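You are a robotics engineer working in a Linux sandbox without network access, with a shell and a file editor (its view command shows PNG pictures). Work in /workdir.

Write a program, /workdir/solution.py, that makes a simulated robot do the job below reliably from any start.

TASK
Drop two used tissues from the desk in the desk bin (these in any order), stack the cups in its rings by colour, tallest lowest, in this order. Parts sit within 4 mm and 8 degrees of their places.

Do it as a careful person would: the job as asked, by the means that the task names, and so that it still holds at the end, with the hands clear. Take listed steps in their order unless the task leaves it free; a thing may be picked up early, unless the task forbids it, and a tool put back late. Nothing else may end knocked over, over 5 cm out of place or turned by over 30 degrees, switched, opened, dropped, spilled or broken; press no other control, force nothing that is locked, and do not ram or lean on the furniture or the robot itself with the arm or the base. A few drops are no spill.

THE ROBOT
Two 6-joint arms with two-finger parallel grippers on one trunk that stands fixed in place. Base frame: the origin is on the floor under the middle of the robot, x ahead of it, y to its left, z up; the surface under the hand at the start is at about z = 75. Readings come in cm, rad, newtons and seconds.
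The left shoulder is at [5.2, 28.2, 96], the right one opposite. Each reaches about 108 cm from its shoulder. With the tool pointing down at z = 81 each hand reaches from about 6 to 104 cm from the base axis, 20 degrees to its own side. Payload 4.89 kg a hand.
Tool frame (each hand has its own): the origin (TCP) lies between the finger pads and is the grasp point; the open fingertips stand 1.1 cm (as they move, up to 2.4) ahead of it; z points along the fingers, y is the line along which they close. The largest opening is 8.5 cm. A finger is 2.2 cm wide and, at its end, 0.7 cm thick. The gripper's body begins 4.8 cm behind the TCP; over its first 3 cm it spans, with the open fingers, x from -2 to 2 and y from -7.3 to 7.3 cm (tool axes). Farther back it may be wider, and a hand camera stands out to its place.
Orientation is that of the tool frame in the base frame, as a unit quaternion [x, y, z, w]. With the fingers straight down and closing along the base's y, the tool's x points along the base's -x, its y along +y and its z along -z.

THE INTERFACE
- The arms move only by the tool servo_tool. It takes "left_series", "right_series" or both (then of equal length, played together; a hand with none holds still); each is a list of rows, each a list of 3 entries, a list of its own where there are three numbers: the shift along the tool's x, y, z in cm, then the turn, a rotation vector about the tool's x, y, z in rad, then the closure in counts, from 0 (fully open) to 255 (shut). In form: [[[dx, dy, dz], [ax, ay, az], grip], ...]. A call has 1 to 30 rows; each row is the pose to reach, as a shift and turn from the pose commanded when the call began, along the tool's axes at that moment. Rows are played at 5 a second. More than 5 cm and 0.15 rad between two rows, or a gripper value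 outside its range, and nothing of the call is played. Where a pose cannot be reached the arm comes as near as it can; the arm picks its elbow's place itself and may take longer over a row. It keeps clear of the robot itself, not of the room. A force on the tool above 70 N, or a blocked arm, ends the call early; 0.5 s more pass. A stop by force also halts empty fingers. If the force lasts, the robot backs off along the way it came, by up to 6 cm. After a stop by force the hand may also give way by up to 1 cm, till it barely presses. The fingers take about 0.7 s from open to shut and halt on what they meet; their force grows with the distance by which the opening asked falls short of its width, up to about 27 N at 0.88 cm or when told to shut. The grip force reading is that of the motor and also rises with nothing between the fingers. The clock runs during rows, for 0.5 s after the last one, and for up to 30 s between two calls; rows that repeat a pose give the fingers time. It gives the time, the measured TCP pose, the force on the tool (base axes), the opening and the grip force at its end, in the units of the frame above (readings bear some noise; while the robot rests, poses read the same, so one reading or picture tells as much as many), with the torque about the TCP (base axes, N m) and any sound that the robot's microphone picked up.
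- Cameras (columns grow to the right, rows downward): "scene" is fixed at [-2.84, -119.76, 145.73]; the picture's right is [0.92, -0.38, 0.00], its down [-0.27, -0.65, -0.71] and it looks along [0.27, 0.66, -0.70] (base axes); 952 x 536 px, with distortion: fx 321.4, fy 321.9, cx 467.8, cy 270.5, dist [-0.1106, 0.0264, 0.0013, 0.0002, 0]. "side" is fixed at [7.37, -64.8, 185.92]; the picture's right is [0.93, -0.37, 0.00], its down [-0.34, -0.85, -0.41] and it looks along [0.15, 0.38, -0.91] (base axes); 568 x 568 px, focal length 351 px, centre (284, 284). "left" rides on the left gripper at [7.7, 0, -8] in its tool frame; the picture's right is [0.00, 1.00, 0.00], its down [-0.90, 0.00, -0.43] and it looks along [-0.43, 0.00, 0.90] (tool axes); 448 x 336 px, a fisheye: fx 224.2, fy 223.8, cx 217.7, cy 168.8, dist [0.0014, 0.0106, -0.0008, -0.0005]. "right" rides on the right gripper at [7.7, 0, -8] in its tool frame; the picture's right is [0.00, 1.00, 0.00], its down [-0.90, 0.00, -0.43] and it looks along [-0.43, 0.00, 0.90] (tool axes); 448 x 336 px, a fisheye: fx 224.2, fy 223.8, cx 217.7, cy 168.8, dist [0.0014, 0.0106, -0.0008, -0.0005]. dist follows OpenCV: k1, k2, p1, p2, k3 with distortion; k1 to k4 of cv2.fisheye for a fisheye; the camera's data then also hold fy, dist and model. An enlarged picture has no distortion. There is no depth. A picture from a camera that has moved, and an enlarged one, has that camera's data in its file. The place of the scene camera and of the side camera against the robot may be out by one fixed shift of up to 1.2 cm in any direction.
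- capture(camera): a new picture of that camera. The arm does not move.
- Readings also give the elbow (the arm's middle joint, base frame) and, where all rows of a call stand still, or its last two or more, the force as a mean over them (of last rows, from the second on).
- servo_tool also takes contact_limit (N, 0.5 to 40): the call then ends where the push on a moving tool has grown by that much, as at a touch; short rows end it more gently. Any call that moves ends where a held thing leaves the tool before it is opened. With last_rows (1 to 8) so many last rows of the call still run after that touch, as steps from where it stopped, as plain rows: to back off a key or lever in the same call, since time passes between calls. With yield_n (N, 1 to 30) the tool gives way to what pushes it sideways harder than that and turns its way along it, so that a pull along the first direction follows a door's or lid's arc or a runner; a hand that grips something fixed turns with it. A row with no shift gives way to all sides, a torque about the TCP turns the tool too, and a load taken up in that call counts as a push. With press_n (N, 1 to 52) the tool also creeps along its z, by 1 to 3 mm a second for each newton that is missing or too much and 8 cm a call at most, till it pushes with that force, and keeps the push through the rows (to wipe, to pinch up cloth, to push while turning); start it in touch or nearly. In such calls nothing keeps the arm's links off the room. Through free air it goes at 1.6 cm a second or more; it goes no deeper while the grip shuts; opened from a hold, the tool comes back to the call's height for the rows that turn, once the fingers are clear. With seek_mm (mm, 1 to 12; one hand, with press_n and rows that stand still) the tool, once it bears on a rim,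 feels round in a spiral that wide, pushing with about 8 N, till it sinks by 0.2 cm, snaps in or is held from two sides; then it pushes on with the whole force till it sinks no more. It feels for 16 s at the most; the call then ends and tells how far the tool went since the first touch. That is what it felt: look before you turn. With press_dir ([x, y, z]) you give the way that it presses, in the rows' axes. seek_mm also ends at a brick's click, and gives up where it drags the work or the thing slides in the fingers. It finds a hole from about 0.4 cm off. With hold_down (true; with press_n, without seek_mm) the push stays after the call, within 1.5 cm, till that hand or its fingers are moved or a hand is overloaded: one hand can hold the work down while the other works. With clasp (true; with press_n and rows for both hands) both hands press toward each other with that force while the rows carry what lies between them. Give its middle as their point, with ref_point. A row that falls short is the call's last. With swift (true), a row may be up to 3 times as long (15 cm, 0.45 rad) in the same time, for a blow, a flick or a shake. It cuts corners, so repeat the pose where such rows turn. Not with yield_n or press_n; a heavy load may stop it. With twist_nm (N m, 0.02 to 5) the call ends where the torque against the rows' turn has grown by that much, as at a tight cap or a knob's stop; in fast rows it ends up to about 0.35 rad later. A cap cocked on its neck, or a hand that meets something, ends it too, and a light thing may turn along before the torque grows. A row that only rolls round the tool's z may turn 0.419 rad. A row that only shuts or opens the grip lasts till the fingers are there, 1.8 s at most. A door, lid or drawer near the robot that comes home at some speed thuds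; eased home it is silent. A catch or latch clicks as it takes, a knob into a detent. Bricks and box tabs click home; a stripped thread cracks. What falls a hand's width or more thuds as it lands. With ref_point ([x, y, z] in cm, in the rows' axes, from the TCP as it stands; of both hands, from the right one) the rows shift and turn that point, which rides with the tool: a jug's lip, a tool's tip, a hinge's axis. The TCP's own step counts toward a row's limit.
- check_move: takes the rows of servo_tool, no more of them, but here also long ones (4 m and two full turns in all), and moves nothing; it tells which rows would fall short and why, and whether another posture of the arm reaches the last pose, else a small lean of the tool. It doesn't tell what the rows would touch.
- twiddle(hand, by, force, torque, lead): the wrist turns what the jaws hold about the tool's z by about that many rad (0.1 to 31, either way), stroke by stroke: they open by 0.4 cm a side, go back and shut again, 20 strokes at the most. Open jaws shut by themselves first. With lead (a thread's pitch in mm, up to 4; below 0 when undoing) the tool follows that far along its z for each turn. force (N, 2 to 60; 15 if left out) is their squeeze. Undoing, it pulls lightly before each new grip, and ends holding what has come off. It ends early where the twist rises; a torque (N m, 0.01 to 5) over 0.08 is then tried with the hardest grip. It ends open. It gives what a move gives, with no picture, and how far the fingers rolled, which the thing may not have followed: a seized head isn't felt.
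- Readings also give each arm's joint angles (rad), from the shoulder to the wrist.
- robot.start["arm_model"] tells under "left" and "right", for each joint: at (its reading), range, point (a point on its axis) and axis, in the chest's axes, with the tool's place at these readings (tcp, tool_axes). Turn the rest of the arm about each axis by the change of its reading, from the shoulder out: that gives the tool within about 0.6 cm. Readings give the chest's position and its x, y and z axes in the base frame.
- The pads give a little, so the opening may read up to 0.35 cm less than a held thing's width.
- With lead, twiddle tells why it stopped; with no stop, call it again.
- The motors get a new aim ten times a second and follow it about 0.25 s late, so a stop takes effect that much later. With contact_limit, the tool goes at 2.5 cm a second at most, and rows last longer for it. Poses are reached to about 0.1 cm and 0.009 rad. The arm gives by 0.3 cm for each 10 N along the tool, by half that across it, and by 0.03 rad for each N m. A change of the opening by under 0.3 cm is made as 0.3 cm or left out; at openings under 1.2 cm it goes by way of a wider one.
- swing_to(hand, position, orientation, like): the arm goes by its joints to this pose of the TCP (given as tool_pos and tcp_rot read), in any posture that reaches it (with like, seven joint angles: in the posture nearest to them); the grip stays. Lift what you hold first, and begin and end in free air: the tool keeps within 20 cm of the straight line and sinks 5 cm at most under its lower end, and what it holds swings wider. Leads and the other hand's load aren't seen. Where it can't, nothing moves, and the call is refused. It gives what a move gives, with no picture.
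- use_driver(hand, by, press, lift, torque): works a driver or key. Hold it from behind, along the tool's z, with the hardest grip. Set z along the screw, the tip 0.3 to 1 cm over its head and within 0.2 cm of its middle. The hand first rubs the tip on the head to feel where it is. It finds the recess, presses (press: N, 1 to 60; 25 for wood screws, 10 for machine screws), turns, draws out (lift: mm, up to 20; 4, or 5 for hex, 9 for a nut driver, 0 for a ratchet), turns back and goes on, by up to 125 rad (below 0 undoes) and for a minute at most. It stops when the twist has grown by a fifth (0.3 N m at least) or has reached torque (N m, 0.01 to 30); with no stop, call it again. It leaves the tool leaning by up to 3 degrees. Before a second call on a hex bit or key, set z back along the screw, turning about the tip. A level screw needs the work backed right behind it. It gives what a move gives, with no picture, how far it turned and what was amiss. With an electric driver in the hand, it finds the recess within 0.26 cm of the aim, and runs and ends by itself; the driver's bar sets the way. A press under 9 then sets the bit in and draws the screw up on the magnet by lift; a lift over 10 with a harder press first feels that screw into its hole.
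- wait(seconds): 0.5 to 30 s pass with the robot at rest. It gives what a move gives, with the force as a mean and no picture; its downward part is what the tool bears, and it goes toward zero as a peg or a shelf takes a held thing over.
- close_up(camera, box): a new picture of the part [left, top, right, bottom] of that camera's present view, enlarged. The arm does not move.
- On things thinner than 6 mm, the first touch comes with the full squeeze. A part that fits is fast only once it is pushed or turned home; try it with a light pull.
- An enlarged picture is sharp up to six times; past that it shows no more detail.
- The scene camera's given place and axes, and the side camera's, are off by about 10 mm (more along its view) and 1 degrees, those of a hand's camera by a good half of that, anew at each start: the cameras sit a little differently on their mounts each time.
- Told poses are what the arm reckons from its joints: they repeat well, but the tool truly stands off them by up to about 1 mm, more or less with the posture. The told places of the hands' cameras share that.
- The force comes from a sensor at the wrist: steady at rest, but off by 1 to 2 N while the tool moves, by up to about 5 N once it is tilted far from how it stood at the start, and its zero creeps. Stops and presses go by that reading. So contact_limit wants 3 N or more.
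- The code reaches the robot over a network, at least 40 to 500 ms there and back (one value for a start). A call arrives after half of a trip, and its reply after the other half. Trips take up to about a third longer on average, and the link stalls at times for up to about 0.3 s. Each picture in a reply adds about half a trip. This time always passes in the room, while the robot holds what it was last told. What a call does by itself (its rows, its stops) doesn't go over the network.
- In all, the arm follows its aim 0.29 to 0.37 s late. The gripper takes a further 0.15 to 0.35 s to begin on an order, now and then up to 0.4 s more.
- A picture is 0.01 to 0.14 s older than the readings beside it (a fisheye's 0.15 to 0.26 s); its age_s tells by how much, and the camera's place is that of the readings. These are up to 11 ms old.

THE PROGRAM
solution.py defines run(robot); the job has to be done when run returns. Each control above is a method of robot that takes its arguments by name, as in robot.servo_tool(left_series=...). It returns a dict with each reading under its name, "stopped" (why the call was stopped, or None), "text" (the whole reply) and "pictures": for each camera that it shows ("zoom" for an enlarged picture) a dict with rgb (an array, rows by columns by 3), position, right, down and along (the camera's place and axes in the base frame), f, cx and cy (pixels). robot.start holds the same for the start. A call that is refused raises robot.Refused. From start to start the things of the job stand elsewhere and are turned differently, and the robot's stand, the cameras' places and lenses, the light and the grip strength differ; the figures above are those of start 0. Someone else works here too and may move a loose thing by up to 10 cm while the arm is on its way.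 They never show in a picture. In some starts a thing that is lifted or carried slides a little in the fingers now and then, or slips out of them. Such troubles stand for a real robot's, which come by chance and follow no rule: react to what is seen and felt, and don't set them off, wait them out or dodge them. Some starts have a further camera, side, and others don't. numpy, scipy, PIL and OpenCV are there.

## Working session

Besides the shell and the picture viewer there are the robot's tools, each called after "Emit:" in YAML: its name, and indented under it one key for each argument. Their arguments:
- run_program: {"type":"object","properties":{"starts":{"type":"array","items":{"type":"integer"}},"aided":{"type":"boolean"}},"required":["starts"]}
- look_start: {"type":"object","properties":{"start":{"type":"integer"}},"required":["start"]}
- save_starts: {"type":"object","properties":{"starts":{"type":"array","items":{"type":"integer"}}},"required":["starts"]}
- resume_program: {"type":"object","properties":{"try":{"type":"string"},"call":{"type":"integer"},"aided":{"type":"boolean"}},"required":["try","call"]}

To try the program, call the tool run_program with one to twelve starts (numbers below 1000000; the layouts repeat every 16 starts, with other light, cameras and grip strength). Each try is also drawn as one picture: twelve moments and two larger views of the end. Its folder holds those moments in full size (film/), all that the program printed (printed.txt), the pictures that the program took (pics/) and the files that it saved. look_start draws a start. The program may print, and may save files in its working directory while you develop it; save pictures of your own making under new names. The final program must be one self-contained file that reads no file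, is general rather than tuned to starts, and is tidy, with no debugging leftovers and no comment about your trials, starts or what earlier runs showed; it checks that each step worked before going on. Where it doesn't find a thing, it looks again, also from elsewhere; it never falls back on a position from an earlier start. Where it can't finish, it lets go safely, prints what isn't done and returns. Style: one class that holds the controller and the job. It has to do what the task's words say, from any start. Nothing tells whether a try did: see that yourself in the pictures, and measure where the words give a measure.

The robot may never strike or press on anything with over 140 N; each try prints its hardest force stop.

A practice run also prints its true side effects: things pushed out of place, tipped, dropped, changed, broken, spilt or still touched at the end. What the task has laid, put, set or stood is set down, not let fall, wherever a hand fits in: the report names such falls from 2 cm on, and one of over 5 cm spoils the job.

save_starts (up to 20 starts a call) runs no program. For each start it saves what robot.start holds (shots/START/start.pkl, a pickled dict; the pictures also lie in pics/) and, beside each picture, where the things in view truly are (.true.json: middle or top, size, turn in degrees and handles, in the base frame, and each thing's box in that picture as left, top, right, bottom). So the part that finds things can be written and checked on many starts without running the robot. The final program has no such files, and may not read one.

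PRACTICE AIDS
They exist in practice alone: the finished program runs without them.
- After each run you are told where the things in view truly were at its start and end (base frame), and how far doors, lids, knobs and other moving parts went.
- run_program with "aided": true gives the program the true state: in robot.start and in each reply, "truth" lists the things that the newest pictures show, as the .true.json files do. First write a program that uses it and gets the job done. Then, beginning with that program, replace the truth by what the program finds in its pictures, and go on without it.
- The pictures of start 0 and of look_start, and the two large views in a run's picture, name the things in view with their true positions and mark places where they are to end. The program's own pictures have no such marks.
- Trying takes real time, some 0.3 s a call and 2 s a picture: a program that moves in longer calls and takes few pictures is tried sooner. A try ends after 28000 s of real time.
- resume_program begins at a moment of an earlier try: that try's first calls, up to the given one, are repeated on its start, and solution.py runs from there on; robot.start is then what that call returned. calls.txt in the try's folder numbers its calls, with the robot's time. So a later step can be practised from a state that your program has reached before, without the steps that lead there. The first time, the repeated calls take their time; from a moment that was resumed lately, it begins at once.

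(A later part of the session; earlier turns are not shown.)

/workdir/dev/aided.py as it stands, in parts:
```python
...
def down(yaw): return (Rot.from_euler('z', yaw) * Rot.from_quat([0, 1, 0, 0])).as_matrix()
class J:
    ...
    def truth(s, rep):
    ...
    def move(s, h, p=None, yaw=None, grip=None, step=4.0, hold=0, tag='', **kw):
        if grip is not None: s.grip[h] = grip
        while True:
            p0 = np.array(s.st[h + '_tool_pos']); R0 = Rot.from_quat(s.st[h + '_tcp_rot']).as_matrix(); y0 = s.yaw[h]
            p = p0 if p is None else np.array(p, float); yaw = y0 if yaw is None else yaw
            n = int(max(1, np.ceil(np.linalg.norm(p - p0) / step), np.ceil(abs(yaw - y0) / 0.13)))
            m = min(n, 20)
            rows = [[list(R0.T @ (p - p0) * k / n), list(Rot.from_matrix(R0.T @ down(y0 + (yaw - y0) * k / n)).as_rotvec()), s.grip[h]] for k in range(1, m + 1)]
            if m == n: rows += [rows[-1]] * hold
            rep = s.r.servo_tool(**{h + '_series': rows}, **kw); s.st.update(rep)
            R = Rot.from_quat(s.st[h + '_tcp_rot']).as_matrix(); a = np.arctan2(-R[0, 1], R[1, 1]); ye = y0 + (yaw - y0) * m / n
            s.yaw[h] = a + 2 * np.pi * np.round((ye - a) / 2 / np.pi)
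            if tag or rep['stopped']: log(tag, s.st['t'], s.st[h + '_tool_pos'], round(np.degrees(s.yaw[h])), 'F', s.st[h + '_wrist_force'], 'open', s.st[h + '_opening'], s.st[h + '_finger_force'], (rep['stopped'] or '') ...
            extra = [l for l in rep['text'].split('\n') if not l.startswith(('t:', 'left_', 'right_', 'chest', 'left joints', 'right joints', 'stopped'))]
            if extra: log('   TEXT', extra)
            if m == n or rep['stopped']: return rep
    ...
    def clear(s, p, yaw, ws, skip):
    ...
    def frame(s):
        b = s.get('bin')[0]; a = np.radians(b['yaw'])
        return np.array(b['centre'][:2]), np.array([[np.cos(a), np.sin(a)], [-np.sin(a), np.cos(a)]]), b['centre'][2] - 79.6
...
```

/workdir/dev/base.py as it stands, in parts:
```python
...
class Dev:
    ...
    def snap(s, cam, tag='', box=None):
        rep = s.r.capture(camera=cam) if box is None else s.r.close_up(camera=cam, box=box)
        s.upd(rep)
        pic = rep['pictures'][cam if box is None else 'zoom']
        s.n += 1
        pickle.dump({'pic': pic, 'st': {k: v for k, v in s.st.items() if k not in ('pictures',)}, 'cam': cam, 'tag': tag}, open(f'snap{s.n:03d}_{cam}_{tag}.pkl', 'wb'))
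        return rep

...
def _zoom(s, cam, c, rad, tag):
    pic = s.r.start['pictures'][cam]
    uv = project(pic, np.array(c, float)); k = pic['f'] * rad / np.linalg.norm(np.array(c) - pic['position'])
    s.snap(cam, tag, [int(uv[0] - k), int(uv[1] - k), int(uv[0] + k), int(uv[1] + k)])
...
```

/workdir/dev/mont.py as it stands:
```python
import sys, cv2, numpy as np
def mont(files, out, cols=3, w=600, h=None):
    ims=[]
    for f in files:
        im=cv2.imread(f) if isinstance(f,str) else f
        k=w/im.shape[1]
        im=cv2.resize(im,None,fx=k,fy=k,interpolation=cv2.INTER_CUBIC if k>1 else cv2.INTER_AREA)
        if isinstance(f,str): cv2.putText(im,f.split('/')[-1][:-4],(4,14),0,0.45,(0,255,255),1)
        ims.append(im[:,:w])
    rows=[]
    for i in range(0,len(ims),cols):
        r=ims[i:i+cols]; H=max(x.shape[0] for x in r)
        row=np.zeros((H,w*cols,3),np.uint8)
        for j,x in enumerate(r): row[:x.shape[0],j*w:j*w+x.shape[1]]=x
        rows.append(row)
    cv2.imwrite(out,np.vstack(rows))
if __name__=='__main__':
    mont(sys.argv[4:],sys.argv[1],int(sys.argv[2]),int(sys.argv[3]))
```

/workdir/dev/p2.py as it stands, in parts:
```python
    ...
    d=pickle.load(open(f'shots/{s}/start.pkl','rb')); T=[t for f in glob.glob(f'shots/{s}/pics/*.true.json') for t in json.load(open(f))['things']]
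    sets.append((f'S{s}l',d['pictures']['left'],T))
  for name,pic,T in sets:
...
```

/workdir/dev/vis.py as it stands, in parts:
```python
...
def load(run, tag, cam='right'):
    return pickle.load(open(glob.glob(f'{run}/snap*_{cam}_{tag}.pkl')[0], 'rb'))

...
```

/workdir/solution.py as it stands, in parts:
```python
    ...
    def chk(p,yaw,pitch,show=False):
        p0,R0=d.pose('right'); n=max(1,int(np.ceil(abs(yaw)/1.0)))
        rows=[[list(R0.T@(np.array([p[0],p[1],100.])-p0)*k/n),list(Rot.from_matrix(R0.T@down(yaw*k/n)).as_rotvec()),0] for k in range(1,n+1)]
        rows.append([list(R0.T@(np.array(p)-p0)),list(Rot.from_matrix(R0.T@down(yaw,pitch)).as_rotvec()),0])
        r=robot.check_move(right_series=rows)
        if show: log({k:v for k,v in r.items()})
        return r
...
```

```bash
cd /workdir; cut -c1-1500 runs/009_start3/log.txt; python3 - <<'E'
import pickle,re,collections
o=pickle.load(open('runs/009_start3/chk.pkl','rb'))
print(collections.Counter(re.sub(r'[-\d.]+','#',t)[:200] for t in o.values()).most_common(8))
E
```

```text
{'stopped': None, 'text': 'every row is in reach', 'every row is in reach': '', 'truth': [{'name': 'used tissue', 'centre': [32.7, 31.7, 76.1], 'corners': [[38.1, 22.9, 75.4], [40.6, 36.4, 75.5], [24.5, 39.5, 75.0], [24.7, 27.9, 75.4]], 'top_z': 78.5, 'own_corners': [[24.5, 39.5, 75.0], [28.7, 29.7, 76.5], [39.0, 24.8, 78.5], [37.4, 34.9, 78.4]], 'lies_open': 0.69}, {'name': 'desk bin', 'centre': [40.0, 7.9, 79.9], 'size': [29.8, 20.0, 9.3], 'yaw': 88.0, 'tilt': 2, 'foot_top_z': [75.0, 84.8]}, {'name': 'used tissue', 'centre': [34.0, 49.4, 76.1], 'corners': [[41.3, 43.8, 78.4], [41.3, 57.1, 75.0], [26.4, 52.1, 76.6], [27.6, 42.8, 75.6]], 'top_z': 79.3, 'own_corners': [[28.3, 53.0, 79.3], [28.0, 42.5, 75.2], [41.3, 43.8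, 78.4], [41.3, 57.1, 75.0]], 'lies_open': 0.75}, {'name': 'tall used paper cup', 'centre': [41.4, -16.4, 80.8], 'size': [7.4, 7.4, 11.5], 'yaw': 55.0, 'tilt': 0, 'foot_top_z': [75.0, 86.5]}, {'name': 'short used paper cup', 'centre': [28.6, -28.5, 79.8], 'size': [7.4, 7.4, 9.6], 'yaw': -74.0, 'tilt': 0, 'foot_top_z': [75.0, 84.6]}, {'name': 'used coffee cup', 'centre': [30.6, -17.6, 78.0], 'size': [6.1, 6.1, 6.0], 'yaw': -96.0, 'tilt': 0, 'foot_top_z': [75.0, 81.0]}, {'name': 'used coffee cup', 'centre': [45.5, -27.1, 78.0], 'size': [6.1, 6.1, 6.0], 'yaw': -76.0, 'tilt': 0, 'foot_top_z': [75.0, 81.0]}, {'name': 'used coffee cup', 'centre': [37.0, -40.8, 78.0], 'size': [6.1, 6.1, 6.0], 'yaw': -93.0, 'tilt': 0, 'foot_top_z': [75.0, 81.0]}, {'name': 'charging plug
{'stopped': None, 'text': "right hand would fall short: row 2 (row 2: the arm would meet the robot's body; short by 0.6 cm and 0.0 rad; no clear posture reaches the last pose from here; it does with the tool turned by [-0.262, 0.0, 0.0] rad about the base axes)", 'right hand would fall short': "row 2 (row 2: the arm would meet the robot's body; short by 0.6 cm and 0.0 rad; no clear posture reaches the last pose from here; it does with the tool turned by [-0.262, 0.0, 0.0] rad about the base axes)", 'truth': [{'name': 'used tissue', 'centre': [32.7, 31.7, 76.1], 'corners': [[38.1, 22.9, 75.4], [40.6, 36.4, 75.5], [24.5, 39.5, 75.0], [24.7, 27.9, 75.4]], 'top_z': 78.5, 'own_corners': [[24.5, 39.5, 75.0], [28.7, 29.7, 76.5], [39.0, 24.8, 78.5], [37.4, 34.9, 78.4]], 'lies_open': 0.69}, {'name': 'desk bin', 'centre': [40.0, 7.9, 79.9], 'size': [29.8, 20.0, 9.3], 'yaw': 88.0, 'tilt': 2, 'foot_top_z': [75.0, 84.8]}, {'name': 'used tissue', 'centre': [34.0, 49.4, 76.1], 'corners': [[41.3, 43.8, 78.4], [41.3, 57.1, 75.0],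 [26.4, 52.1, 76.6], [27.6, 42.8, 75.6]], 'top_z': 79.3, 'own_corners': [[28.3, 53.0, 79.3], [28.0, 42.5, 75.2], [41.3, 43.8, 78.4], [41.3, 57.1, 75.0]], 'lies_open': 0.75}, {'name': 'tall used paper cup', 'centre': [41.4, -16.4, 80.8], 'size': [7.4, 7.4, 11.5], 'yaw': 55.0, 'tilt': 0, 'foot_top_z': [75.0, 86.5]}, {'name': 'short used paper cup', 'centre': [28.6, -28.5, 79.8], 'size': [7.4, 7.4, 9.6], 'yaw': -74.0, 'tilt': 0, 'foot_top_z': [75.0, 84.6]}, {'name': 'use
{'stopped': None, 'text': 'right hand would fall short: row 1, 2 (row 1: joint 3 at its end (1 is at the shoulder); short by 27.2 cm and 0.0 rad; no clear posture reaches the last pose from here)', 'right hand would fall short': 'row 1, 2 (row 1: joint 3 at its end (1 is at the shoulder); short by 27.2 cm and 0.0 rad; no clear posture reaches the last pose from here)', 'truth': [{'name': 'used tissue', 'centre': [32.7, 31.7, 76.1], 'corners': [[38.1, 22.9, 75.4], [40.6, 36.4, 75.5], [24.5, 39.5, 75.0], [24.7, 27.9, 75.4]], 'top_z': 78.5, 'own_corners': [[24.5, 39.5, 75.0], [28.7, 29.7, 76.5], [39.0, 24.8, 78.5], [37.4, 34.9, 78.4]], 'lies_open': 0.69}, {'name': 'desk bin', 'centre': [40.0, 7.9, 79.9], 'size': [29.8, 20.0, 9.3], 'yaw': 88.0, 'tilt': 2, 'foot_top_z': [75.0, 84.8]}, {'name': 'used tissue', 'centre': [34.0, 49.4, 76.1], 'corners': [[41.3, 43.8, 78.4], [41.3, 57.1, 75.0], [26.4, 52.1, 76.6], [27.6, 42.8, 75.6]], 'top_z': 79.3, 'own_corners': [[28.3, 53.0, 79.3], [28.0, 42.5, 75.2], [41.3, 43.8, 78.4], [41.3, 57.1, 75.0]], 'lies_open': 0.75}, {'name': 'tall used paper cup', 'centre': [41.4, -16.4, 80.8], 'size': [7.4, 7.4, 11.5], 'yaw': 55.0, 'tilt': 0, 'foot_top_z': [75.0, 86.5]}, {'name': 'short used paper cup', 'centre': [28.6, -28.5, 79.8], 'size': [7.4, 7.4, 9.6], 'yaw': -74.0, 'tilt': 0, 'foot_top_z':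 [75.0, 84.6]}, {'name': 'used coffee cup', 'centre': [30.6, -17.6, 78.0], 'size': [6.1, 6.1, 6.0], 'yaw': -96.0, 'tilt': 0, 'foot_top_z': [75.0, 81.0]}, {'name'
[('every row is in reach', 126), ("right hand would fall short: row # (row #: the arm would meet the robot's body; short by # cm and # rad; no clear posture reaches the last pose from here; it does with the tool turned by [#, #, #] rad", 22), ('right hand would fall short: row #, # (row #: joint # at its end (# is at the shoulder); short by # cm and # rad; another posture of the arm reaches the last pose)', 13), ('right hand would fall short: row #, #, # (row #: joint # at its end (# is at the shoulder); short by # cm and # rad; another posture of the arm reaches the last pose)', 2), ('right hand would fall short: row # (row #: joint # at its end (# is at the shoulder); short by # cm and # rad; no clear posture reaches the last pose from here; it does with the tool turned by [#, #, ', 2), ("right hand would fall short: row # (row #: the arm would meet the robot's body; short by # cm and # rad; another posture of the arm reaches the last pose)", 2), ('right hand would fall short: row #, # (row #: joint # at its end (# is at the shoulder); short by # cm and # rad; no clear posture reaches the last pose from here; it does with the tool turned by [#, ', 2)]
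```

```bash
cd /workdir; python3 - <<'E'
import pickle,re,collections
o=pickle.load(open('runs/009_start3/chk.pkl','rb'))
rows=collections.defaultdict(str)
for (p,y,pi),t in o.items(): rows[(p,pi)]+=' '+('.' if 'every' in t else 'B' if 'body' in t else 'A' if 'other arm' in t else re.search(r'joint (\d)',t).group(1) if 'joint' in t else '?')
for k,v in rows.items(): print(str(k).ljust(24),v)
E
python3 - <<'E'
import sys; sys.path.insert(0,'/workdir/dev')
from vis import *
from mont import mont
for s in (19,23):
    fs=sorted(glob.glob(f'/workdir/runs/008_start{s}/pics/*right.png')); print(len(fs), [f[-14:-10] for f in fs])
E
grep -n '\*' runs/008_start19/log.txt | cut -c1-140 | tail -12; grep -n '\*' runs/008_start23/log.txt | cut -c1-140 | tail -8
```

```text
((24, -30, 84), 0)        B B B B B B B B B B B B B
((28, -33, 84), 0)        . . . . . . . . . . . . .
((28, -14, 81), 0)        6 6 . . . . . . . . . . 6
((24, 1, 82), 0)          6 6 . . . . . . . . . . 6
((24, 11, 82), 0)         6 6 6 . . . . . . . . . 6
((40, 28, 82), 0)         6 6 . . . . . . . . . . 6
((55, -45, 81), 0)        . . . . . . . . . . . . .
((30, -30, 79), -42)      6 . . . . B B B B B . . 6
((30, -30, 79), 42)       B B B B . . . . . . . B B
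((45, -25, 79), -42)      6 . . . . . . . . . . . 6
((45, -25, 79), 42)       6 . . . . . . . . . . . 6
((55, -40, 79), -42)      . . . . . . . . . . . . .
((55, -40, 79), 42)       . . . . . . . . . . . . .
67 ['/000', '/002', '/004', '/008', '/016', '/018', '/021', '/026', '/029', '/034', '/041', '/045', '/049', '/056', '/059', '/062', '/067', '/070', '/078', '/080', '/082', '/087', '/091', '/099', '/101', '/104', '/109', '/112', '/118', '/122', '/125', '/131', '/134', '/138', '/144', '/146', '/148', '/153', '/156', '/162', '/164', '/167', '/171', '/175', '/180', '/183', '/185', '/189', '/193', '/199', '/202', '/205', '/208', '/215', '/218', '/221', '/228', '/230', '/232', '/237', '/240', '/246', '/249', '/251', '/255', '/258', '/265']
76 ['/000', '/002', '/004', '/008', '/016', '/018', '/021', '/026', '/029', '/034', '/042', '/045', '/047', '/052', '/056', '/064', '/066', '/069', '/074', '/077', '/085', '/087', '/090', '/095', '/098', '/106', '/108', '/111', '/115', '/119', '/125', '/128', '/131', '/137', '/139', '/142', '/146', '/150', '/155', '/158', '/160', '/164', '/168', '/173', '/176', '/178', '/182', '/186', '/191', '/194', '/196', '/200', '/204', '/210', '/212', '/215', '/219', '/222', '/229', '/231', '/233', '/238', '/241', '/248', '/250', '/252', '/255', '/258', '/265', '/267', '/269', '/273', '/277', '/283', '/285', '/288']
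51:      * used coffee cup [45.1, 5.1, 98.2] -> [37.1, -41.0, 98.1] tilt 1 t 232.9
53:      * used coffee cup [37.1, -41.0, 98.1] -> [36.9, -40.9, 78.0] tilt 0 t 240.1
56:      * tall used paper cup [41.4, -16.0, 80.8] -> [41.4, -16.0, 82.0] tilt 0 t 253.2
57:      * tall used paper cup [41.4, -16.0, 82.0] -> [39.0, -24.7, 78.1] tilt 85 t 256.1
63:      * used coffee cup [30.6, -17.7, 78.0] -> [30.6, -17.7, 97.9] tilt 1 t 289.3
64:      * used coffee cup [30.6, -17.7, 97.9] -> [44.9, 5.1, 97.9] tilt 0 t 292.2
65:      * used coffee cup [44.9, 5.1, 97.9] -> [30.5, -17.7, 97.9] tilt 0 t 295.3
67:      * used coffee cup [30.5, -17.7, 97.9] -> [30.7, -17.9, 78.0] tilt 0 t 302.1
70:      * used coffee cup [45.4, -27.0, 78.0] -> [45.3, -27.0, 98.0] tilt 0 t 316.5
71:      * used coffee cup [45.3, -27.0, 98.0] -> [44.9, 5.1, 98.0] tilt 0 t 319.9
72:      * used coffee cup [44.9, 5.1, 98.0] -> [45.3, -27.0, 97.9] tilt 1 t 323.1
74:      * used coffee cup [45.3, -27.0, 97.9] -> [45.3, -27.0, 78.0] tilt 0 t 329.9
77:      * used coffee cup [45.1, 5.0, 97.9] -> [39.3, -19.5, 77.6] tilt 83 t 337.3
80:      * used coffee cup [48.0, -27.8, 78.0] -> [48.1, -27.8, 98.0] tilt 1 t 354.6
81:      * used coffee cup [48.1, -27.8, 98.0] -> [45.1, 5.1, 97.9] tilt 0 t 358.0
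82:      * used coffee cup [45.1, 5.1, 97.9] -> [48.2, -27.6, 98.0] tilt 3 t 361.3
84:      * used coffee cup [48.2, -27.6, 98.0] -> [48.3, -27.5, 78.0] tilt 0 t 368.3
86:      * used coffee cup [44.6, -40.4, 78.0] -> [44.5, -40.4, 98.0] tilt 0 t 382.4
87:      * used coffee cup [44.5, -40.4, 98.0] -> [44.8, 5.0, 98.1] tilt 0 t 386.8
88:      * used coffee cup [44.8, 5.0, 98.1] -> [44.4, -40.4, 98.1] tilt 0 t 391.1
```

```bash
cd /workdir; cat > dev/sol.py <<'E'
"""Tidy the desk: drop two tissues in the desk bin, then stack the cups in the bin's rings.

The left hand takes the tissues and the right hand the cups. Everything is found with the two hand
cameras. Lengths are in cm and angles in rad. A pose is [x, y, z, yaw, lean x, lean y]: the tool
points down, turned by yaw about the vertical and then leaned about its own x and y.
"""
import re
from types import SimpleNamespace as Record

import cv2
import numpy as np
from scipy.ndimage import gaussian_filter1d
from scipy.optimize import least_squares
from scipy.spatial.transform import Rotation

UP = np.array([0.0, 0.0, 1.0])
DESK = 75.0
TRAVEL = 100.0                      # an empty hand clears everything within the work area here
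OVERVIEW = 116.0
WORK_DEPTH = 43.0                   # the work area reaches this far from the desk's front edge
CAMERA = np.array([7.7, 0.0, -8.0])
ARM_BASES = {'left': (6.0, 42.0), 'right': (6.0, -42.0)}

BOX_HALF, BOX_TOP, PLATE_TOP = 10.0, DESK + 9.3, DESK + 0.8
RING_OUT = 15.4                     # from the middle of the box to the line of the two rings

# height: of the rim's bead over the foot; depth: of the grasp point under the bead;
# counts: closure for the approach, for each step of a gentle grip, and for letting go.
WHITE = dict(colour='white', radius=3.70, foot=2.6, depth=0.7, approach=0, squeeze=(28, 39, 50),
             release=10)
BROWN = dict(colour='brown', radius=3.06, foot=2.1, depth=-0.1, approach=30, squeeze=(66, 77, 88),
             release=50)
TALL = Record(name='tall cup', height=11.38, **WHITE)
SHORT = Record(name='short cup', height=9.48, **WHITE)
COFFEE = Record(name='coffee cup', height=5.88, **BROWN)
# side: along the line of the rings; step: by how much a nested cup's rim stands over the one below.
RINGS = (dict(colour='white', side=5.0, radius=3.45, top=DESK + 3.8, step=3.05, cups=(TALL, SHORT)),
         dict(colour='brown', side=-5.0, radius=3.10, top=DESK + 3.0, step=2.38, cups=(COFFEE,) * 3))

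# Colours as log(red / green) and log(green / blue), less those of the desk's wood.
TISSUE_TINT = (-0.14, -0.18)
BOX_TINT = (-0.11, 0.03)


class DeskTidier:
    """The controller of both arms, the vision and the job. A setback raises RuntimeError."""

    def __init__(self, robot):
        self.robot = robot
        self.left, self.right = (
            Record(name=name, pose=np.zeros(6), counts=0, mount=np.zeros(6), wood=None)
            for name in ('left', 'right'))
        self.note(robot.start)
        self.desk = np.zeros((0, 2), np.float32)
        self.bin = None
        self.rings = [Record(centre=None, level=0, rim=None, **ring) for ring in RINGS]
        self.cups = []
        self.held = None

    # ------------------------------------------------------------------ moving the arms

    @staticmethod
    def attitude(pose):
        """The tool's axes, as columns, at a pose."""
        return (Rotation.from_euler('z', pose[3]) * Rotation.from_quat([0, 1, 0, 0])
                * Rotation.from_rotvec([pose[4], pose[5], 0])).as_matrix()

    @staticmethod
    def turn(source, target):
        """The shortest rotation vector that takes one unit vector to another."""
        axis = np.cross(source, target)
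        sine = np.linalg.norm(axis)
        return axis * np.arctan2(sine, np.dot(source, target)) / max(sine, 1e-9)

    def note(self, reply):
        """Take over a reply's readings. The yaw is kept unwrapped."""
        for arm in (self.left, self.right):
            if arm.name + '_tool_pos' not in reply:
                continue
            arm.axes = Rotation.from_quat(reply[arm.name + '_tcp_rot']).as_matrix()
            lean = self.turn(UP, -arm.axes[2])
            plumb = arm.axes @ Rotation.from_rotvec(lean).as_matrix()
            yaw = np.arctan2(-plumb[0, 1], plumb[1, 1])
            yaw += 2 * np.pi * round((arm.pose[3] - yaw) / (2 * np.pi))
            arm.pose = np.r_[reply[arm.name + '_tool_pos'], yaw, -lean[:2]]
            arm.opening = reply[arm.name + '_opening']
            arm.squeeze = reply[arm.name + '_finger_force']

    def row(self, arm, pose):
        """A pose as a row of servo_tool."""
        shift = arm.axes.T @ (pose[:3] - arm.pose[:3])
        turn = Rotation.from_matrix(arm.axes.T @ self.attitude(pose)).as_rotvec()
        return [shift.tolist(), turn.tolist(), int(arm.counts)]

    @staticmethod
    def between(start, end, step, angle):
        """Poses from start (left out) to end, at most step and angle apart."""
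        way = np.subtract(end, start)
        count = int(np.ceil(max(1, np.linalg.norm(way[:3]) / step, abs(way[3:]).sum() / angle)))
        return [start + way * k / count for k in range(1, count + 1)]

    @staticmethod
    def at_height(pose, z):
        return np.r_[pose[:2], z, pose[3:]]

    def move(self, arm, *poses, step=4.0, **limits):
        """Go through the poses and come to rest. Tells whether the last one was reached."""
        path = [arm.pose]
        for pose in poses:
            path += self.between(path[-1], pose, step, 0.12)
        path = path[1:]
        while path:
            part, path = path[:22], path[22:]
            rows = [self.row(arm, pose) for pose in part + part[-1:] * (1 if path else 2)]
            reply = self.robot.servo_tool(**{arm.name + '_series': rows}, **limits)
            arm.pose = (part[0] + part[-1]) / 2
            self.note(reply)
            if reply['stopped']:
                self.pause(0.5)
            miss = part[-1] - arm.pose
            if np.linalg.norm(miss[:3]) > 0.5 or abs(miss[3:]).sum() > 0.03:
                return False
        return True

    def pause(self, seconds):
        self.note(self.robot.wait(seconds=seconds))

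    def grip(self, arm, counts, rows=2):
        """Set the fingers without moving the hand."""
        arm.counts = counts
        still = [[[0, 0, 0], [0, 0, 0], counts]] * rows
        self.note(self.robot.servo_tool(**{arm.name + '_series': still}))

    def rise(self, arm, z=TRAVEL):
        if arm.pose[2] < z - 0.5:
            self.move(arm, self.at_height(arm.pose, z), step=3.0)

    def travel(self, arm, pose):
        """Up, across and down to a pose. Tells whether it was reached."""
        self.rise(arm)
        above = self.at_height(pose, max(pose[2], TRAVEL))
        if not (self.move(arm, above) or self.move(arm, above)):
            return False
        return pose[2] >= TRAVEL or self.move(arm, pose, step=1.5)

    def reachable(self, arm, pose):
        """Whether the arm gets to a pose, coming from above."""
        path = self.between(arm.pose, self.at_height(pose, max(pose[2], TRAVEL)), 50.0, 1.0) + [pose]
        text = self.robot.check_move(**{arm.name + '_series': [self.row(arm, p) for p in path]})['text']
        short = re.search(r'fall short: row ([\d, ]+)', text)
        return not short or max(map(int, re.findall(r'\d+', short[1]))) < len(path) - 1

    @staticmethod
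    def yaws(arm, point, span=2.6):
        """The yaws that the wrist's range allows at a point."""
        way = np.subtract(point[:2], ARM_BASES[arm.name])
        middle = np.arctan2(way[1], way[0]) + (0.25 if arm.name == 'left' else -0.25)
        return middle + np.linspace(-span, span, 53)

    def overhead(self, point, z, yaw):
        """The pose at height z that puts the hand's camera straight over a point."""
        pose = np.r_[point[:2], z, yaw, 0, 0]
        pose[:2] -= (self.attitude(pose) @ CAMERA)[:2]
        return pose

    # ------------------------------------------------------------------ room for the hand

    @staticmethod
    def outline(opening):
        """Points that fill the hand and the wrist, in the tool frame."""
        tip = np.interp(opening, [0, 3, 5.4, 7, 8.5], [2.4, 2.35, 2.05, 1.65, 1.1])
        pad = opening / 2
        blocks = [((-1.1, 1.1), (pad, pad + 1.35), (tip - 4.3, tip)),
                  ((-1.4, 1.4), (pad, pad + 3.15), (-7.0, tip - 4.3)),
                  ((-2.0, 2.0), (0, pad + 1.0), (-7.0, tip - 5.5)),
                  ((-1.4, 1.4), (0, 6.9), (-9.0, -7.0)),
                  ((-5.5, 9.9), (0, 1.7), (-12.0, -8.3)),
                  ((-3.8, 3.8), (0, 3.8), (-22.0, -10.0))]
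        points = []
        for block, pitch in zip(blocks, (0.8, 0.8, 1.2, 1.2, 1.2, 2.5)):
            axes = [np.linspace(a, b, int((b - a) / pitch) + 2) for a, b in block]
            points.append(np.stack(np.meshgrid(*axes), -1).reshape(-1, 3))
        points = np.vstack(points)
        return np.vstack([points, points * [1, -1, 1]])

    def posts(self, skip=None):
        """What stands on the desk, but for skip, as upright cylinders: rows of x, y, radius, top."""
        edge = np.linspace(-BOX_HALF, BOX_HALF, 33)
        wall = [point for t in edge for s in (-BOX_HALF, BOX_HALF) for point in ((s, t), (t, s))]
        posts = [[*xy, 0.2, BOX_TOP + 0.5] for xy in self.on_bin(wall)]
        for ring in self.rings:
            if ring.rim is None or ring is skip:
                posts.append([*ring.centre, ring.radius, ring.top])
            else:
                posts.append([*ring.centre, ring.cups[0].radius + 0.1, ring.rim.centre[2] + 0.15])
        for cup in self.cups:
            if cup is not skip:
                top = cup.centre[2] + 0.15 + cup.kind.radius * np.hypot(*cup.axis[:2])
                posts += [[*(cup.centre - cup.axis * t)[:2], cup.kind.radius + 0.1, top]
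                          for t in np.linspace(0, cup.kind.height - cup.kind.foot, 3)]
        return np.array(posts)

    def clearance(self, pose, outline, posts):
        """The least gap between the hand at a pose and the posts or the desk."""
        points = pose[:3] + outline @ self.attitude(pose).T
        points = points[points[:, 2] < max(posts[:, 3].max(), pose[2]) + 3]
        beside = np.hypot(points[:, :1] - posts[:, 0], points[:, 1:2] - posts[:, 1]) - posts[:, 2]
        gaps = np.maximum(beside, points[:, 2:] - posts[:, 3])
        return min(gaps.min(), 3 * (points[:, 2].min() - DESK))

    def choose(self, arm, poses, openings, skip=None, wanted=1.5):
        """The roomiest pose within reach, with little turning and leaning; None if there is none."""
        outline = np.vstack([self.outline(opening) for opening in openings])
        posts = self.posts(skip)
        poses = np.array(poses)
        gaps = np.array([self.clearance(pose, outline, posts) for pose in poses])
        worth = (np.minimum(gaps, wanted) - 0.1 * abs(poses[:, 3]) - 2.5 * abs(poses[:, 5])
                 - 0.1 * abs(poses[:, 3] - arm.pose[3]))
        for k in np.argsort(-worth):
            if gaps[k] > 0.15 and self.reachable(arm, poses[k]):
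                return poses[k]
        return None

    # ------------------------------------------------------------------ camera geometry

    def look(self, arm):
        """A picture of the arm's camera, with its tints and the camera's data."""
        picture = self.robot.capture(camera=arm.name)['pictures'][arm.name]
        return self.make_view(arm, picture)

    def make_view(self, arm, picture):
        rgb = np.asarray(picture['rgb'], np.float32)
        u, _, vt = np.linalg.svd(np.array([picture[k] for k in ('right', 'down', 'along')]).T)
        log = np.log(cv2.GaussianBlur(rgb, (0, 0), 0.8) + 4)
        view = Record(arm=arm, rgb=rgb, place=np.array(picture['position'], float), axes=u @ vt,
                      focal=np.array([picture['f'], picture['fy']]), lens=picture['dist'],
                      middle=np.array([picture['cx'], picture['cy']]),
                      tint=np.dstack([-np.diff(log, axis=2), log[..., 1]]))
        if arm.wood is None:
            arm.wood = self.wood_tint(view)
        view.tint[..., :2] -= arm.wood
        return view

    @staticmethod
    def camera(view, mount=None):
        """The camera's place and axes, corrected for how it sits on its mount."""
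        mount = view.arm.mount if mount is None else mount
        return view.place + view.axes @ mount[:3], view.axes @ Rotation.from_rotvec(mount[3:]).as_matrix()

    def sample(self, view, image, points):
        """An image's values where a grid of points in the room shows; NaN outside the picture."""
        place, axes = self.camera(view)
        local = (points - place) @ axes
        radial = np.hypot(local[..., 0], local[..., 1]) + 1e-9
        angle = np.arctan2(radial, local[..., 2])
        scale = angle * np.polyval([*view.lens[::-1], 1], angle ** 2) / radial
        pixels = (view.middle + view.focal * local[..., :2] * scale[..., None]).astype(np.float32)
        return cv2.remap(image, pixels, None, cv2.INTER_CUBIC, borderValue=(np.nan,) * 4)

    @staticmethod
    def grid(centre, half, pitch, z, yaw=0.0):
        """A level grid of points about a centre, turned by yaw."""
        u, v = np.meshgrid(*(np.arange(-h, h + pitch / 2, pitch) for h in np.broadcast_to(half, 2)),
                           indexing='ij')
        cos, sin = np.cos(yaw), np.sin(yaw)
        return np.dstack([centre[0] + u * cos - v * sin, centre[1] + u * sin + v * cos, z + 0 * u])

    def at_level(self, view, point, z):
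        """Where the camera's ray through a point meets the height z."""
        place = self.camera(view)[0]
        return place + (point - place) * (z - place[2]) / (point[2] - place[2])

    # ------------------------------------------------------------------ the desk and the bin

    def wood_tint(self, view):
        """The colour of the desk: the reddest of the colours that cover much of the view."""
        tints = self.sample(view, view.tint, self.grid(view.arm.pose, (20, 45), 1.0, DESK))
        tints = tints[tints[..., 2] > 3.4][:, :2]
        edges = np.arange(-0.2, 0.6, 0.01)
        counts = cv2.GaussianBlur(np.histogram2d(*tints.T, bins=edges)[0], (0, 0), 2)
        peaks = (counts == cv2.dilate(counts, np.ones((7, 7)))) & (counts > 0.2 * counts.max())
        mode = edges[np.argwhere(peaks)[-1]] + 0.005
        return np.median(tints[np.linalg.norm(tints - mode, axis=1) < 0.04], axis=0)

    @staticmethod
    def is_wood(tint):
        return (abs(tint[..., 0]) < 0.055) & (abs(tint[..., 1]) < 0.09) & (tint[..., 2] > 3.3)

    @staticmethod
    def is_tissue(tint):
        return (np.linalg.norm(tint[..., :2] - TISSUE_TINT, axis=-1) < 0.075) & (tint[..., 2] > 3.9)

    @staticmethod
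    def is_box(tint):
        return (abs(tint[..., :2] - BOX_TINT) < (0.06, 0.12)).all(axis=-1)

    @staticmethod
    def is_plate(tint):
        return (tint[..., 0] < -0.25) & (tint[..., 1] > -0.2)

    def map_desk(self, view):
        """Widen the desk's known outline by the bare wood in a view."""
        points = self.grid(view.arm.pose, (35, 50), 0.5, DESK)
        wood = self.is_wood(self.sample(view, view.tint, points)).astype(np.uint8)
        wood = cv2.morphologyEx(wood, cv2.MORPH_OPEN, np.ones((7, 7)))
        _, labels, stats, _ = cv2.connectedComponentsWithStats(wood)
        large = (stats[labels, cv2.CC_STAT_AREA] > 800) & (wood > 0)
        if large.any():
            self.desk = cv2.convexHull(np.vstack([self.desk, points[large][:, :2]]).astype(np.float32))[:, 0]

    def inset(self, point):
        """How far a point lies inside the work area."""
        if len(self.desk) < 3:
            raise RuntimeError('the desk is not in view')
        inside = cv2.pointPolygonTest(self.desk, (float(point[0]), float(point[1])), True)
        return min(inside, self.desk[:, 0].min() + WORK_DEPTH - point[0])

    def on_bin(self, points):
        """Points of the bin's frame (middle of the box, x toward the rings) in the base frame."""
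        cos, sin = np.cos(self.bin.yaw), np.sin(self.bin.yaw)
        return self.bin.centre + np.asarray(points) @ [[cos, sin], [-sin, cos]]

    def find_box(self, view, around, half):
        """The square top of the bin's box: its middle and its yaw up to quarter turns, or None."""
        image = np.dstack([view.tint * np.float32([3, 2, 1]), self.is_box(view.tint).astype(np.float32)])
        pitch, best = 0.4, Record(score=0.3, centre=None)
        reach = round(BOX_HALF / pitch)
        for yaw in np.radians(np.arange(0, 90, 2)):
            points = self.grid(around, half + BOX_HALF, pitch, BOX_TOP, yaw)
            flat = self.sample(view, image, points)
            slopes = [np.nan_to_num(np.linalg.norm(np.gradient(flat[..., :3], axis=k), axis=2) / 0.08)
                      .clip(0, 1) for k in (0, 1)]
            sides = [np.roll(cv2.blur(slopes[k] - slopes[1 - k], size), shift, k)
                     for k, size in enumerate(((43, 3), (3, 43))) for shift in (reach, -reach)]
            filled = cv2.blur(np.nan_to_num(flat[..., 3]), (47, 47))
            score = (np.mean(sides, 0) + np.min(sides, 0)) / 2 * np.minimum(filled / 0.25, 1)
            peak = np.unravel_index(score.argmax(), score.shape)
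            if score[peak] > best.score:
                best = Record(score=score[peak], centre=points[peak][:2], yaw=yaw)
        return None if best.centre is None else best

    def find_bin(self, arm, vantages):
        """Find the box, then look from above it for the side with the green plate and the rings."""
        for vantage in vantages:
            self.travel(arm, np.r_[vantage, OVERVIEW, 0, 0, 0])
            view = self.look(arm)
            self.map_desk(view)
            box = self.find_box(view, vantage, 42.0)
            if box is None:
                continue
            self.travel(arm, self.overhead(box.centre, OVERVIEW, 0.0))
            view = self.look(arm)
            box = self.find_box(view, box.centre, 12.0)
            if box is None:
                continue
            yaws = box.yaw + np.arange(4) * np.pi / 2
            strips = [self.grid(box.centre + 16.5 * np.array([np.cos(yaw), np.sin(yaw)]), (3, 9.5), 0.4,
                                PLATE_TOP, yaw) for yaw in yaws]
            green = [self.is_plate(self.sample(view, view.tint, strip)).mean() for strip in strips]
            if max(green) > 0.12:
                self.place_bin(box.centre, yaws[np.argmax(green)])
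                return
        raise RuntimeError('the desk bin is not to be seen')

    def place_bin(self, centre, yaw):
        self.bin = Record(centre=centre, yaw=yaw)
        for ring in self.rings:
            ring.centre = self.on_bin([RING_OUT, ring.side])

    # ------------------------------------------------------------------ rims and rings

    def find_circles(self, view, image, around, half, z, radii):
        """Thin bright level circles in an image, as (middle at height z, radius), clearest first."""
        pitch = 0.16
        points = self.grid(around, np.add(half, 5.0), pitch, z)
        flat = cv2.GaussianBlur(np.log(self.sample(view, image, points).clip(0) + 20), (0, 0), 1.0)
        xx, yy, xy = (np.nan_to_num(cv2.Sobel(flat, -1, *order)) for order in ((2, 0), (0, 2), (1, 1)))
        ridge = ((np.hypot((xx - yy) / 2, xy) - (xx + yy) / 2) / 0.08).clip(0, 1)
        across = np.arctan2(-xy, (yy - xx) / 2)
        u, v = np.meshgrid(*[np.arange(-32, 33) * pitch] * 2)
        scores = []
        for radius in radii:
            band = np.exp(-0.5 * ((np.hypot(u, v) - radius) / 0.13) ** 2)
            scores.append(sum(cv2.filter2D(ridge * wave(across), -1,
                                           band * wave(2 * np.arctan2(v, u)) / band.sum())
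                              for wave in (np.cos, np.sin)))
        score = np.max(scores, 0)
        peaks = (score == cv2.dilate(score, np.ones((15, 15)))) & (score > 0.35)
        peaks &= (abs(points[..., :2] - around[:2]) <= half).all(axis=2)
        order = np.argsort(-score[peaks])[:12]
        return list(zip(points[peaks][order], np.take(radii, np.argmax(scores, 0)[peaks][order])))

    def spokes(self, axis, count):
        """Unit vectors all round an axis."""
        angles = np.arange(count) * 2 * np.pi / count
        level = np.stack([np.cos(angles), np.sin(angles), 0 * angles], 1)
        return Rotation.from_rotvec(self.turn(UP, axis)).apply(level)

    def trace(self, view, image, centre, axis, radius, window, outer):
        """Points of a bright bead near a circle: along its middle, or along its outer edge."""
        pitch, flank = 0.04, 12 if outer else 8
        radii = radius + np.arange(-window - flank * pitch, window + flank * pitch, pitch)
        spokes = self.spokes(axis, 216)
        values = self.sample(view, image, centre + spokes[:, None] * radii[:, None])
        values = gaussian_filter1d(values.reshape(72, 3, -1).mean(1), 1.0)
        seen = np.isfinite(values).all(1)
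        values, spokes = values[seen], spokes[1::3][seen]
        crest = values[:, flank:-flank]
        height = (crest - np.maximum(values[:, :-2 * flank], values[:, 2 * flank:])) / (crest + 10)
        offset = np.arange(len(radii)) - flank - height.argmax(1)[:, None]
        slope, lines, edges = np.gradient(values, axis=1), np.arange(len(values)), []
        for sign in (-1,) if outer else (1, -1):
            near = (sign * offset <= 0) & (abs(offset) <= flank)
            k = np.where(near, sign * slope, -np.inf).argmax(1).clip(1, len(radii) - 2)
            a, b, c = (sign * slope[lines, k + j] for j in (-1, 0, 1))
            edges.append(radii[k] + pitch * (0.5 * (a - c) / np.minimum(a - 2 * b + c, -1e-9)).clip(-1, 1))
        return (centre + spokes * np.mean(edges, 0)[:, None])[height.max(1) > 0.04]

    def fit_circle(self, view, centre, axis, radius, tilts=False, outer=False):
        """Fit a rim of known radius from a guess; support is the share of it that was seen."""
        image = view.rgb[..., 0].copy() if outer else view.rgb[..., 1:].mean(2)
        place = self.camera(view)[0]
        for window in (0.55, 0.3, 0.2):
            rays = self.trace(view, image, centre, axis, radius - 0.2 * outer, window, outer) - place
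            if len(rays) < 25:
                return None
            sideways = self.spokes(axis, 4)[:2]

            def unpack(x):
                normal = axis + x[3:] @ sideways if tilts else axis
                return centre + x[:3], normal / np.linalg.norm(normal)

            def misses(x):
                middle, normal = unpack(x)
                hits = place + rays * ((middle - place) @ normal / (rays @ normal))[:, None]
                return np.linalg.norm(hits - middle, axis=1) - radius

            fit = least_squares(misses, np.zeros(5 if tilts else 3), loss='cauchy', f_scale=window / 5,
                                max_nfev=20)
            centre, axis = unpack(fit.x)
        return Record(centre=centre, axis=axis, support=np.sum(abs(fit.fun) < 0.09) / 72)

    def wall_tint(self, view, rim, radius):
        """The colour just inside a rim."""
        points = rim.centre + self.spokes(rim.axis, 36)[:, None] * radius * np.array([[0.7], [0.8]])
        return np.median(np.nan_to_num(self.sample(view, view.tint, points)).reshape(-1, 3), axis=0)

    def find_rims(self, view, kind, around, half, low, high):
        """The rims of standing cups of one colour between two heights."""
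        place, z = self.camera(view)[0], (low + high) / 2
        small, large = (kind.radius * (place[2] - z) / (place[2] - end) for end in (low, high))
        rims = []
        for middle, radius in self.find_circles(view, view.rgb[..., 1:].mean(2), around, half, z,
                                                np.arange(small, min(large, 4.7) + 0.06, 0.12)):
            guess = place + (middle - place) * kind.radius / radius
            rim = self.fit_circle(view, guess, UP, kind.radius)
            if rim is None or rim.support < 0.6 or not low < rim.centre[2] < high:
                continue
            redness = self.wall_tint(view, rim, kind.radius)[0]
            fresh = all(np.linalg.norm((rim.centre - other.centre)[:2]) > 3 for other in rims)
            if fresh and (redness > 0.08 if kind.colour == 'brown' else -0.25 < redness < 0.03):
                rims.append(rim)
        return rims

    def find_standing(self, view, around, half, slack=1.0):
        """The cups that stand on the desk; slack is how far out their rims' heights may seem."""
        cups = []
        for kinds in ((TALL, SHORT), (COFFEE,)):
            low, high = DESK + kinds[-1].height - slack, DESK + kinds[0].height + slack
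            for cup in self.find_rims(view, kinds[0], around, half, low, high):
                cup.kind = min(kinds, key=lambda kind: abs(cup.centre[2] - DESK - kind.height))
                cups.append(cup)
        return cups

    def calibrate(self):
        """Work out how the right camera sits on its mount, from cups seen in several postures."""
        arm = self.right
        cups = self.scan_cups(2.5)
        if len(cups) < 3:
            raise RuntimeError('too few cups are to be seen')
        middle = np.mean([cup.centre[:2] for cup in cups], axis=0)
        views = []
        for dx, dy, z, yaw in ((0, -12, 114, 0), (0, -4, 102, 1.2), (3, 0, 98, 0), (0, 4, 102, -1.2),
                               (0, 18, 114, 0)):
            self.travel(arm, np.r_[middle + (dx, dy), z, yaw, 0, 0])
            views.append(self.look(arm))
        for slack in (2.5, 1.2):
            self.adjust_mount(views, [self.find_standing(view, middle, 25.0, slack) for view in views])

    def adjust_mount(self, views, sightings):
        """Fit the mount and the cups' places to the directions in which the cups were seen."""
        marks, seen = [], []
        for view, cups in zip(views, sightings):
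            place, axes = self.camera(view)
            for cup in cups:
                same = [k for k, mark in enumerate(marks) if mark.kind.colour == cup.kind.colour
                        and np.linalg.norm((mark.centre - cup.centre)[:2]) < 4]
                seen.append((view, same[0] if same else len(marks), (cup.centre - place) @ axes))
                marks += [] if same else [cup]
        if len(seen) - len(marks) < 8:
            raise RuntimeError('the cups were not seen from enough places')
        brown = [mark.kind is COFFEE for mark in marks]

        def misses(x):
            centres, errors = x[6:].reshape(-1, 3), [x[:3] / 0.7, x[3:6] / 0.012]
            for view, k, local in seen:
                place, axes = self.camera(view, x[:6])
                miss = (centres[k] - place) @ axes - local
                ray = local / np.linalg.norm(local)
                errors.append((miss - 0.9 * (miss @ ray) * ray) / 0.06)
            return np.concatenate(errors + [(centres[brown, 2] - DESK - COFFEE.height) / 0.03])

        x = np.r_[self.right.mount, np.ravel([mark.centre for mark in marks])]
        for loss in ('soft_l1', 'cauchy'):
            fit = least_squares(misses, x, loss=loss, f_scale=2.0, x_scale='jac', max_nfev=60)
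            x = fit.x
        if np.median(abs(fit.fun)) > 1.5:
            raise RuntimeError('the views of the cups disagree')
        self.right.mount = x[:6]

    def vantages(self, first):
        """Places from which to look over the desk, the nearest to the first one first."""
        others = [np.array([x, y], float) for x in (38, 54) for y in (-44, -24, -2, 22)]
        return [np.array(first, float)] + sorted(others, key=lambda p: np.linalg.norm(p - first))

    def scan_cups(self, slack=1.0, vantage=(38, -26)):
        """Look over the desk and list the cups that stand outside the rings."""
        arm = self.right
        self.travel(arm, np.r_[vantage, OVERVIEW, 0, 0, 0])
        view = self.look(arm)
        self.map_desk(view)
        cups = self.find_standing(view, np.add(vantage, (5, 0)), (30.0, 36.0), slack)
        self.cups = [cup for cup in cups if self.inset(cup.centre) > -5 and not self.ring_at(cup.centre)]
        return self.cups

    def ring_at(self, point):
        return next((ring for ring in self.rings if ring.centre is not None
                     and np.linalg.norm(point[:2] - ring.centre) < 3), None)

    def seat(self, ring, level):
        """The height of the rim of a ring's cup of that level (0: the lowest) on a level desk."""
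        return PLATE_TOP + ring.cups[0].height + level * ring.step

    def read_ring(self, view, ring):
        """From a view from above a ring, note where it is and how many cups it holds."""
        kind = ring.cups[0]
        rims = self.find_rims(view, kind, ring.centre, 2.5, self.seat(ring, 0) - 1.0,
                              self.seat(ring, len(ring.cups) - 1) + 1.5)
        if rims:
            ring.rim = max(rims, key=lambda rim: rim.centre[2])
            ring.level = 1 + round((ring.rim.centre[2] - self.seat(ring, 0) - 0.25) / ring.step)
            return ring.rim.centre[:2]
        for middle, _ in self.find_circles(view, view.rgb[..., 0].copy(), ring.centre, 2.5, ring.top,
                                           ring.radius - np.array([0.4, 0.3, 0.2, 0.1])):
            edge = self.fit_circle(view, middle, UP, ring.radius, outer=True)
            if edge and edge.support > 0.5 and abs(edge.centre[2] - ring.top) < 1.8:
                ring.rim, ring.level = None, 0
                return self.at_level(view, edge.centre, ring.top)[:2]
        raise RuntimeError(f'the {ring.colour} ring is not where it was expected')

    def inspect(self, ring, yaw=0.0):
        """Take the empty hand's camera over a ring and read it."""
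        self.travel(self.right, self.overhead(ring.centre, TRAVEL, yaw))
        return self.read_ring(self.look(self.right), ring)

    def measure_bin(self):
        """Find the bin, and then its exact place from its two rings."""
        self.find_bin(self.right, self.vantages(self.bin.centre if self.bin else (42, 5)))
        white, brown = (self.inspect(ring) for ring in self.rings)
        line = white - brown
        if abs(np.linalg.norm(line) - (self.rings[0].side - self.rings[1].side)) > 0.6:
            raise RuntimeError('the two rings were not seen at their distance')
        yaw = np.arctan2(-line[0], line[1])
        self.place_bin((white + brown) / 2 - RING_OUT * np.array([np.cos(yaw), np.sin(yaw)]), yaw)
        self.rings[0].centre, self.rings[1].centre = white, brown

    # ------------------------------------------------------------------ the tissues

    def find_tissues(self, view):
        """The middles of the pale, creased patches in the work area outside the box."""
        pitch = 0.25
        points = self.grid(view.arm.pose, (32, 45), pitch, DESK + 1.5)
        tint = np.nan_to_num(self.sample(view, view.tint, points))
        mask = cv2.morphologyEx(self.is_tissue(tint).astype(np.uint8), cv2.MORPH_CLOSE, np.ones((3, 3)))
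        room = cv2.distanceTransform(np.pad(mask, 1), cv2.DIST_L2, 5)[1:-1, 1:-1] * pitch
        light = tint[..., 2]
        creases = abs(cv2.GaussianBlur(light, (0, 0), 1) - cv2.GaussianBlur(light, (0, 0), 4))
        tissues = []
        while room.max() > 2.6:
            peak = np.unravel_index(room.argmax(), room.shape)
            point, radius = points[peak], room[peak]
            distance = np.linalg.norm(points - point, axis=2)
            room[distance < radius + 4.5] = 0
            if (np.median(creases[distance < radius - 1.2]) > 0.025 and self.inset(point) > 1
                    and not self.over_box(self.at_level(view, point, BOX_TOP))):
                tissues.append(point[:2])
        return tissues

    def over_box(self, point, margin=0.0):
        way = point[:2] - self.bin.centre
        cos, sin = np.cos(self.bin.yaw), np.sin(self.bin.yaw)
        return max(abs(way @ (cos, sin)), abs(way @ (-sin, cos))) < BOX_HALF + margin

    def holds_tissue(self):
        """Whether tissue hangs round the left fingertips."""
        arm, view = self.left, self.look(self.left)
        patch = self.grid((1.5, 0), (1.0, 1.0), 0.2, 3.0) @ arm.axes.T + arm.pose[:3]
        return self.is_tissue(self.sample(view, view.tint, patch)).mean() > 0.5

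    def pick_tissue(self, spot):
        """Pinch up the tissue near a spot, following it if it is moved meanwhile."""
        arm = self.left
        self.grip(arm, 0)
        for _ in range(4):
            pose = self.choose(arm, [np.r_[spot, DESK + 2.6, yaw, 0, 0] for yaw in self.yaws(arm, spot)],
                               (8.5, 4.0), wanted=3.0)
            if pose is None or not self.travel(arm, self.at_height(pose, 96.0)):
                raise RuntimeError('there is no room to take a tissue')
            near = [p for p in self.find_tissues(self.look(arm)) if np.linalg.norm(p - spot) < 13]
            if not near:
                raise RuntimeError('a tissue is no longer where it was')
            spot = min(near, key=lambda p: np.linalg.norm(p - spot))
            if np.linalg.norm(spot - pose[:2]) < 2.0:
                break
        else:
            raise RuntimeError('a tissue does not lie still')
        self.move(arm, self.at_height(pose, BOX_TOP + 3.5), step=2.0)
        view = self.look(arm)
        if self.is_tissue(self.sample(view, view.tint, self.grid(pose, 2.0, 0.3, DESK + 1.5))).mean() < 0.6:
            raise RuntimeError('a tissue is no longer under the hand')
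        self.move(arm, pose, step=0.5, contact_limit=4)
        self.grip(arm, 255, rows=5)
        self.move(arm, self.at_height(pose, TRAVEL), step=2.0)
        if not self.holds_tissue():
            raise RuntimeError('the fingers did not get the tissue')

    def drop_tissue(self, shift):
        """Lower the held tissue into the box, shift cm from its middle, and let it go."""
        arm = self.left
        self.travel(arm, self.overhead(self.bin.centre, TRAVEL + 6, 0.0))
        box = self.find_box(self.look(arm), self.bin.centre, 12.0)
        if box is not None:
            turned = (box.yaw - self.bin.yaw + np.pi / 4) % (np.pi / 2) - np.pi / 4
            self.place_bin(box.centre, self.bin.yaw + turned)
        pose = np.r_[self.bin.centre + (0, shift), BOX_TOP - 1.0, 0, 0, 0]
        if not self.travel(arm, self.at_height(pose, TRAVEL)):
            raise RuntimeError('the left hand does not get over the bin')
        if not self.holds_tissue():
            raise RuntimeError('the tissue slipped out of the fingers')
        self.move(arm, self.at_height(pose, BOX_TOP + 5), step=1.5)
        self.move(arm, pose, step=0.5, contact_limit=4)
        self.grip(arm, 60, rows=5)
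        self.rise(arm)

    def survey_tissues(self):
        arm, tissues = self.left, []
        for y in (38.0,):
            self.travel(arm, np.r_[38, y, OVERVIEW, 0, 0, 0])
            view = self.look(arm)
            self.map_desk(view)
            tissues = self.find_tissues(view)
        return tissues

    def clear_tissues(self):
        """Drop the tissues in the bin until none is left on the desk."""
        dropped = 0
        for _ in range(8):
            try:
                if self.bin is None:
                    self.find_bin(self.left, [(38, 38), (42, 18), (52, 8)])
                tissues = self.survey_tissues()
                if not tissues:
                    return dropped >= 2
                self.pick_tissue(min(tissues, key=lambda p: np.linalg.norm(p - self.bin.centre)))
                self.drop_tissue(1.5 if dropped else -1.5)
                dropped += 1
            except RuntimeError as setback:
                self.report(setback)
                self.grip(self.left, 0, rows=4)
                self.rise(self.left)
                self.bin = None
        return False

    # ------------------------------------------------------------------ the cups

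    def see_held(self, view):
        """Measure the held cup's rim in the tool frame; a cup that is gone is a setback."""
        arm, held = self.right, self.held
        axis = arm.axes @ held.axis
        centre = arm.pose[:3] + arm.axes @ held.centre
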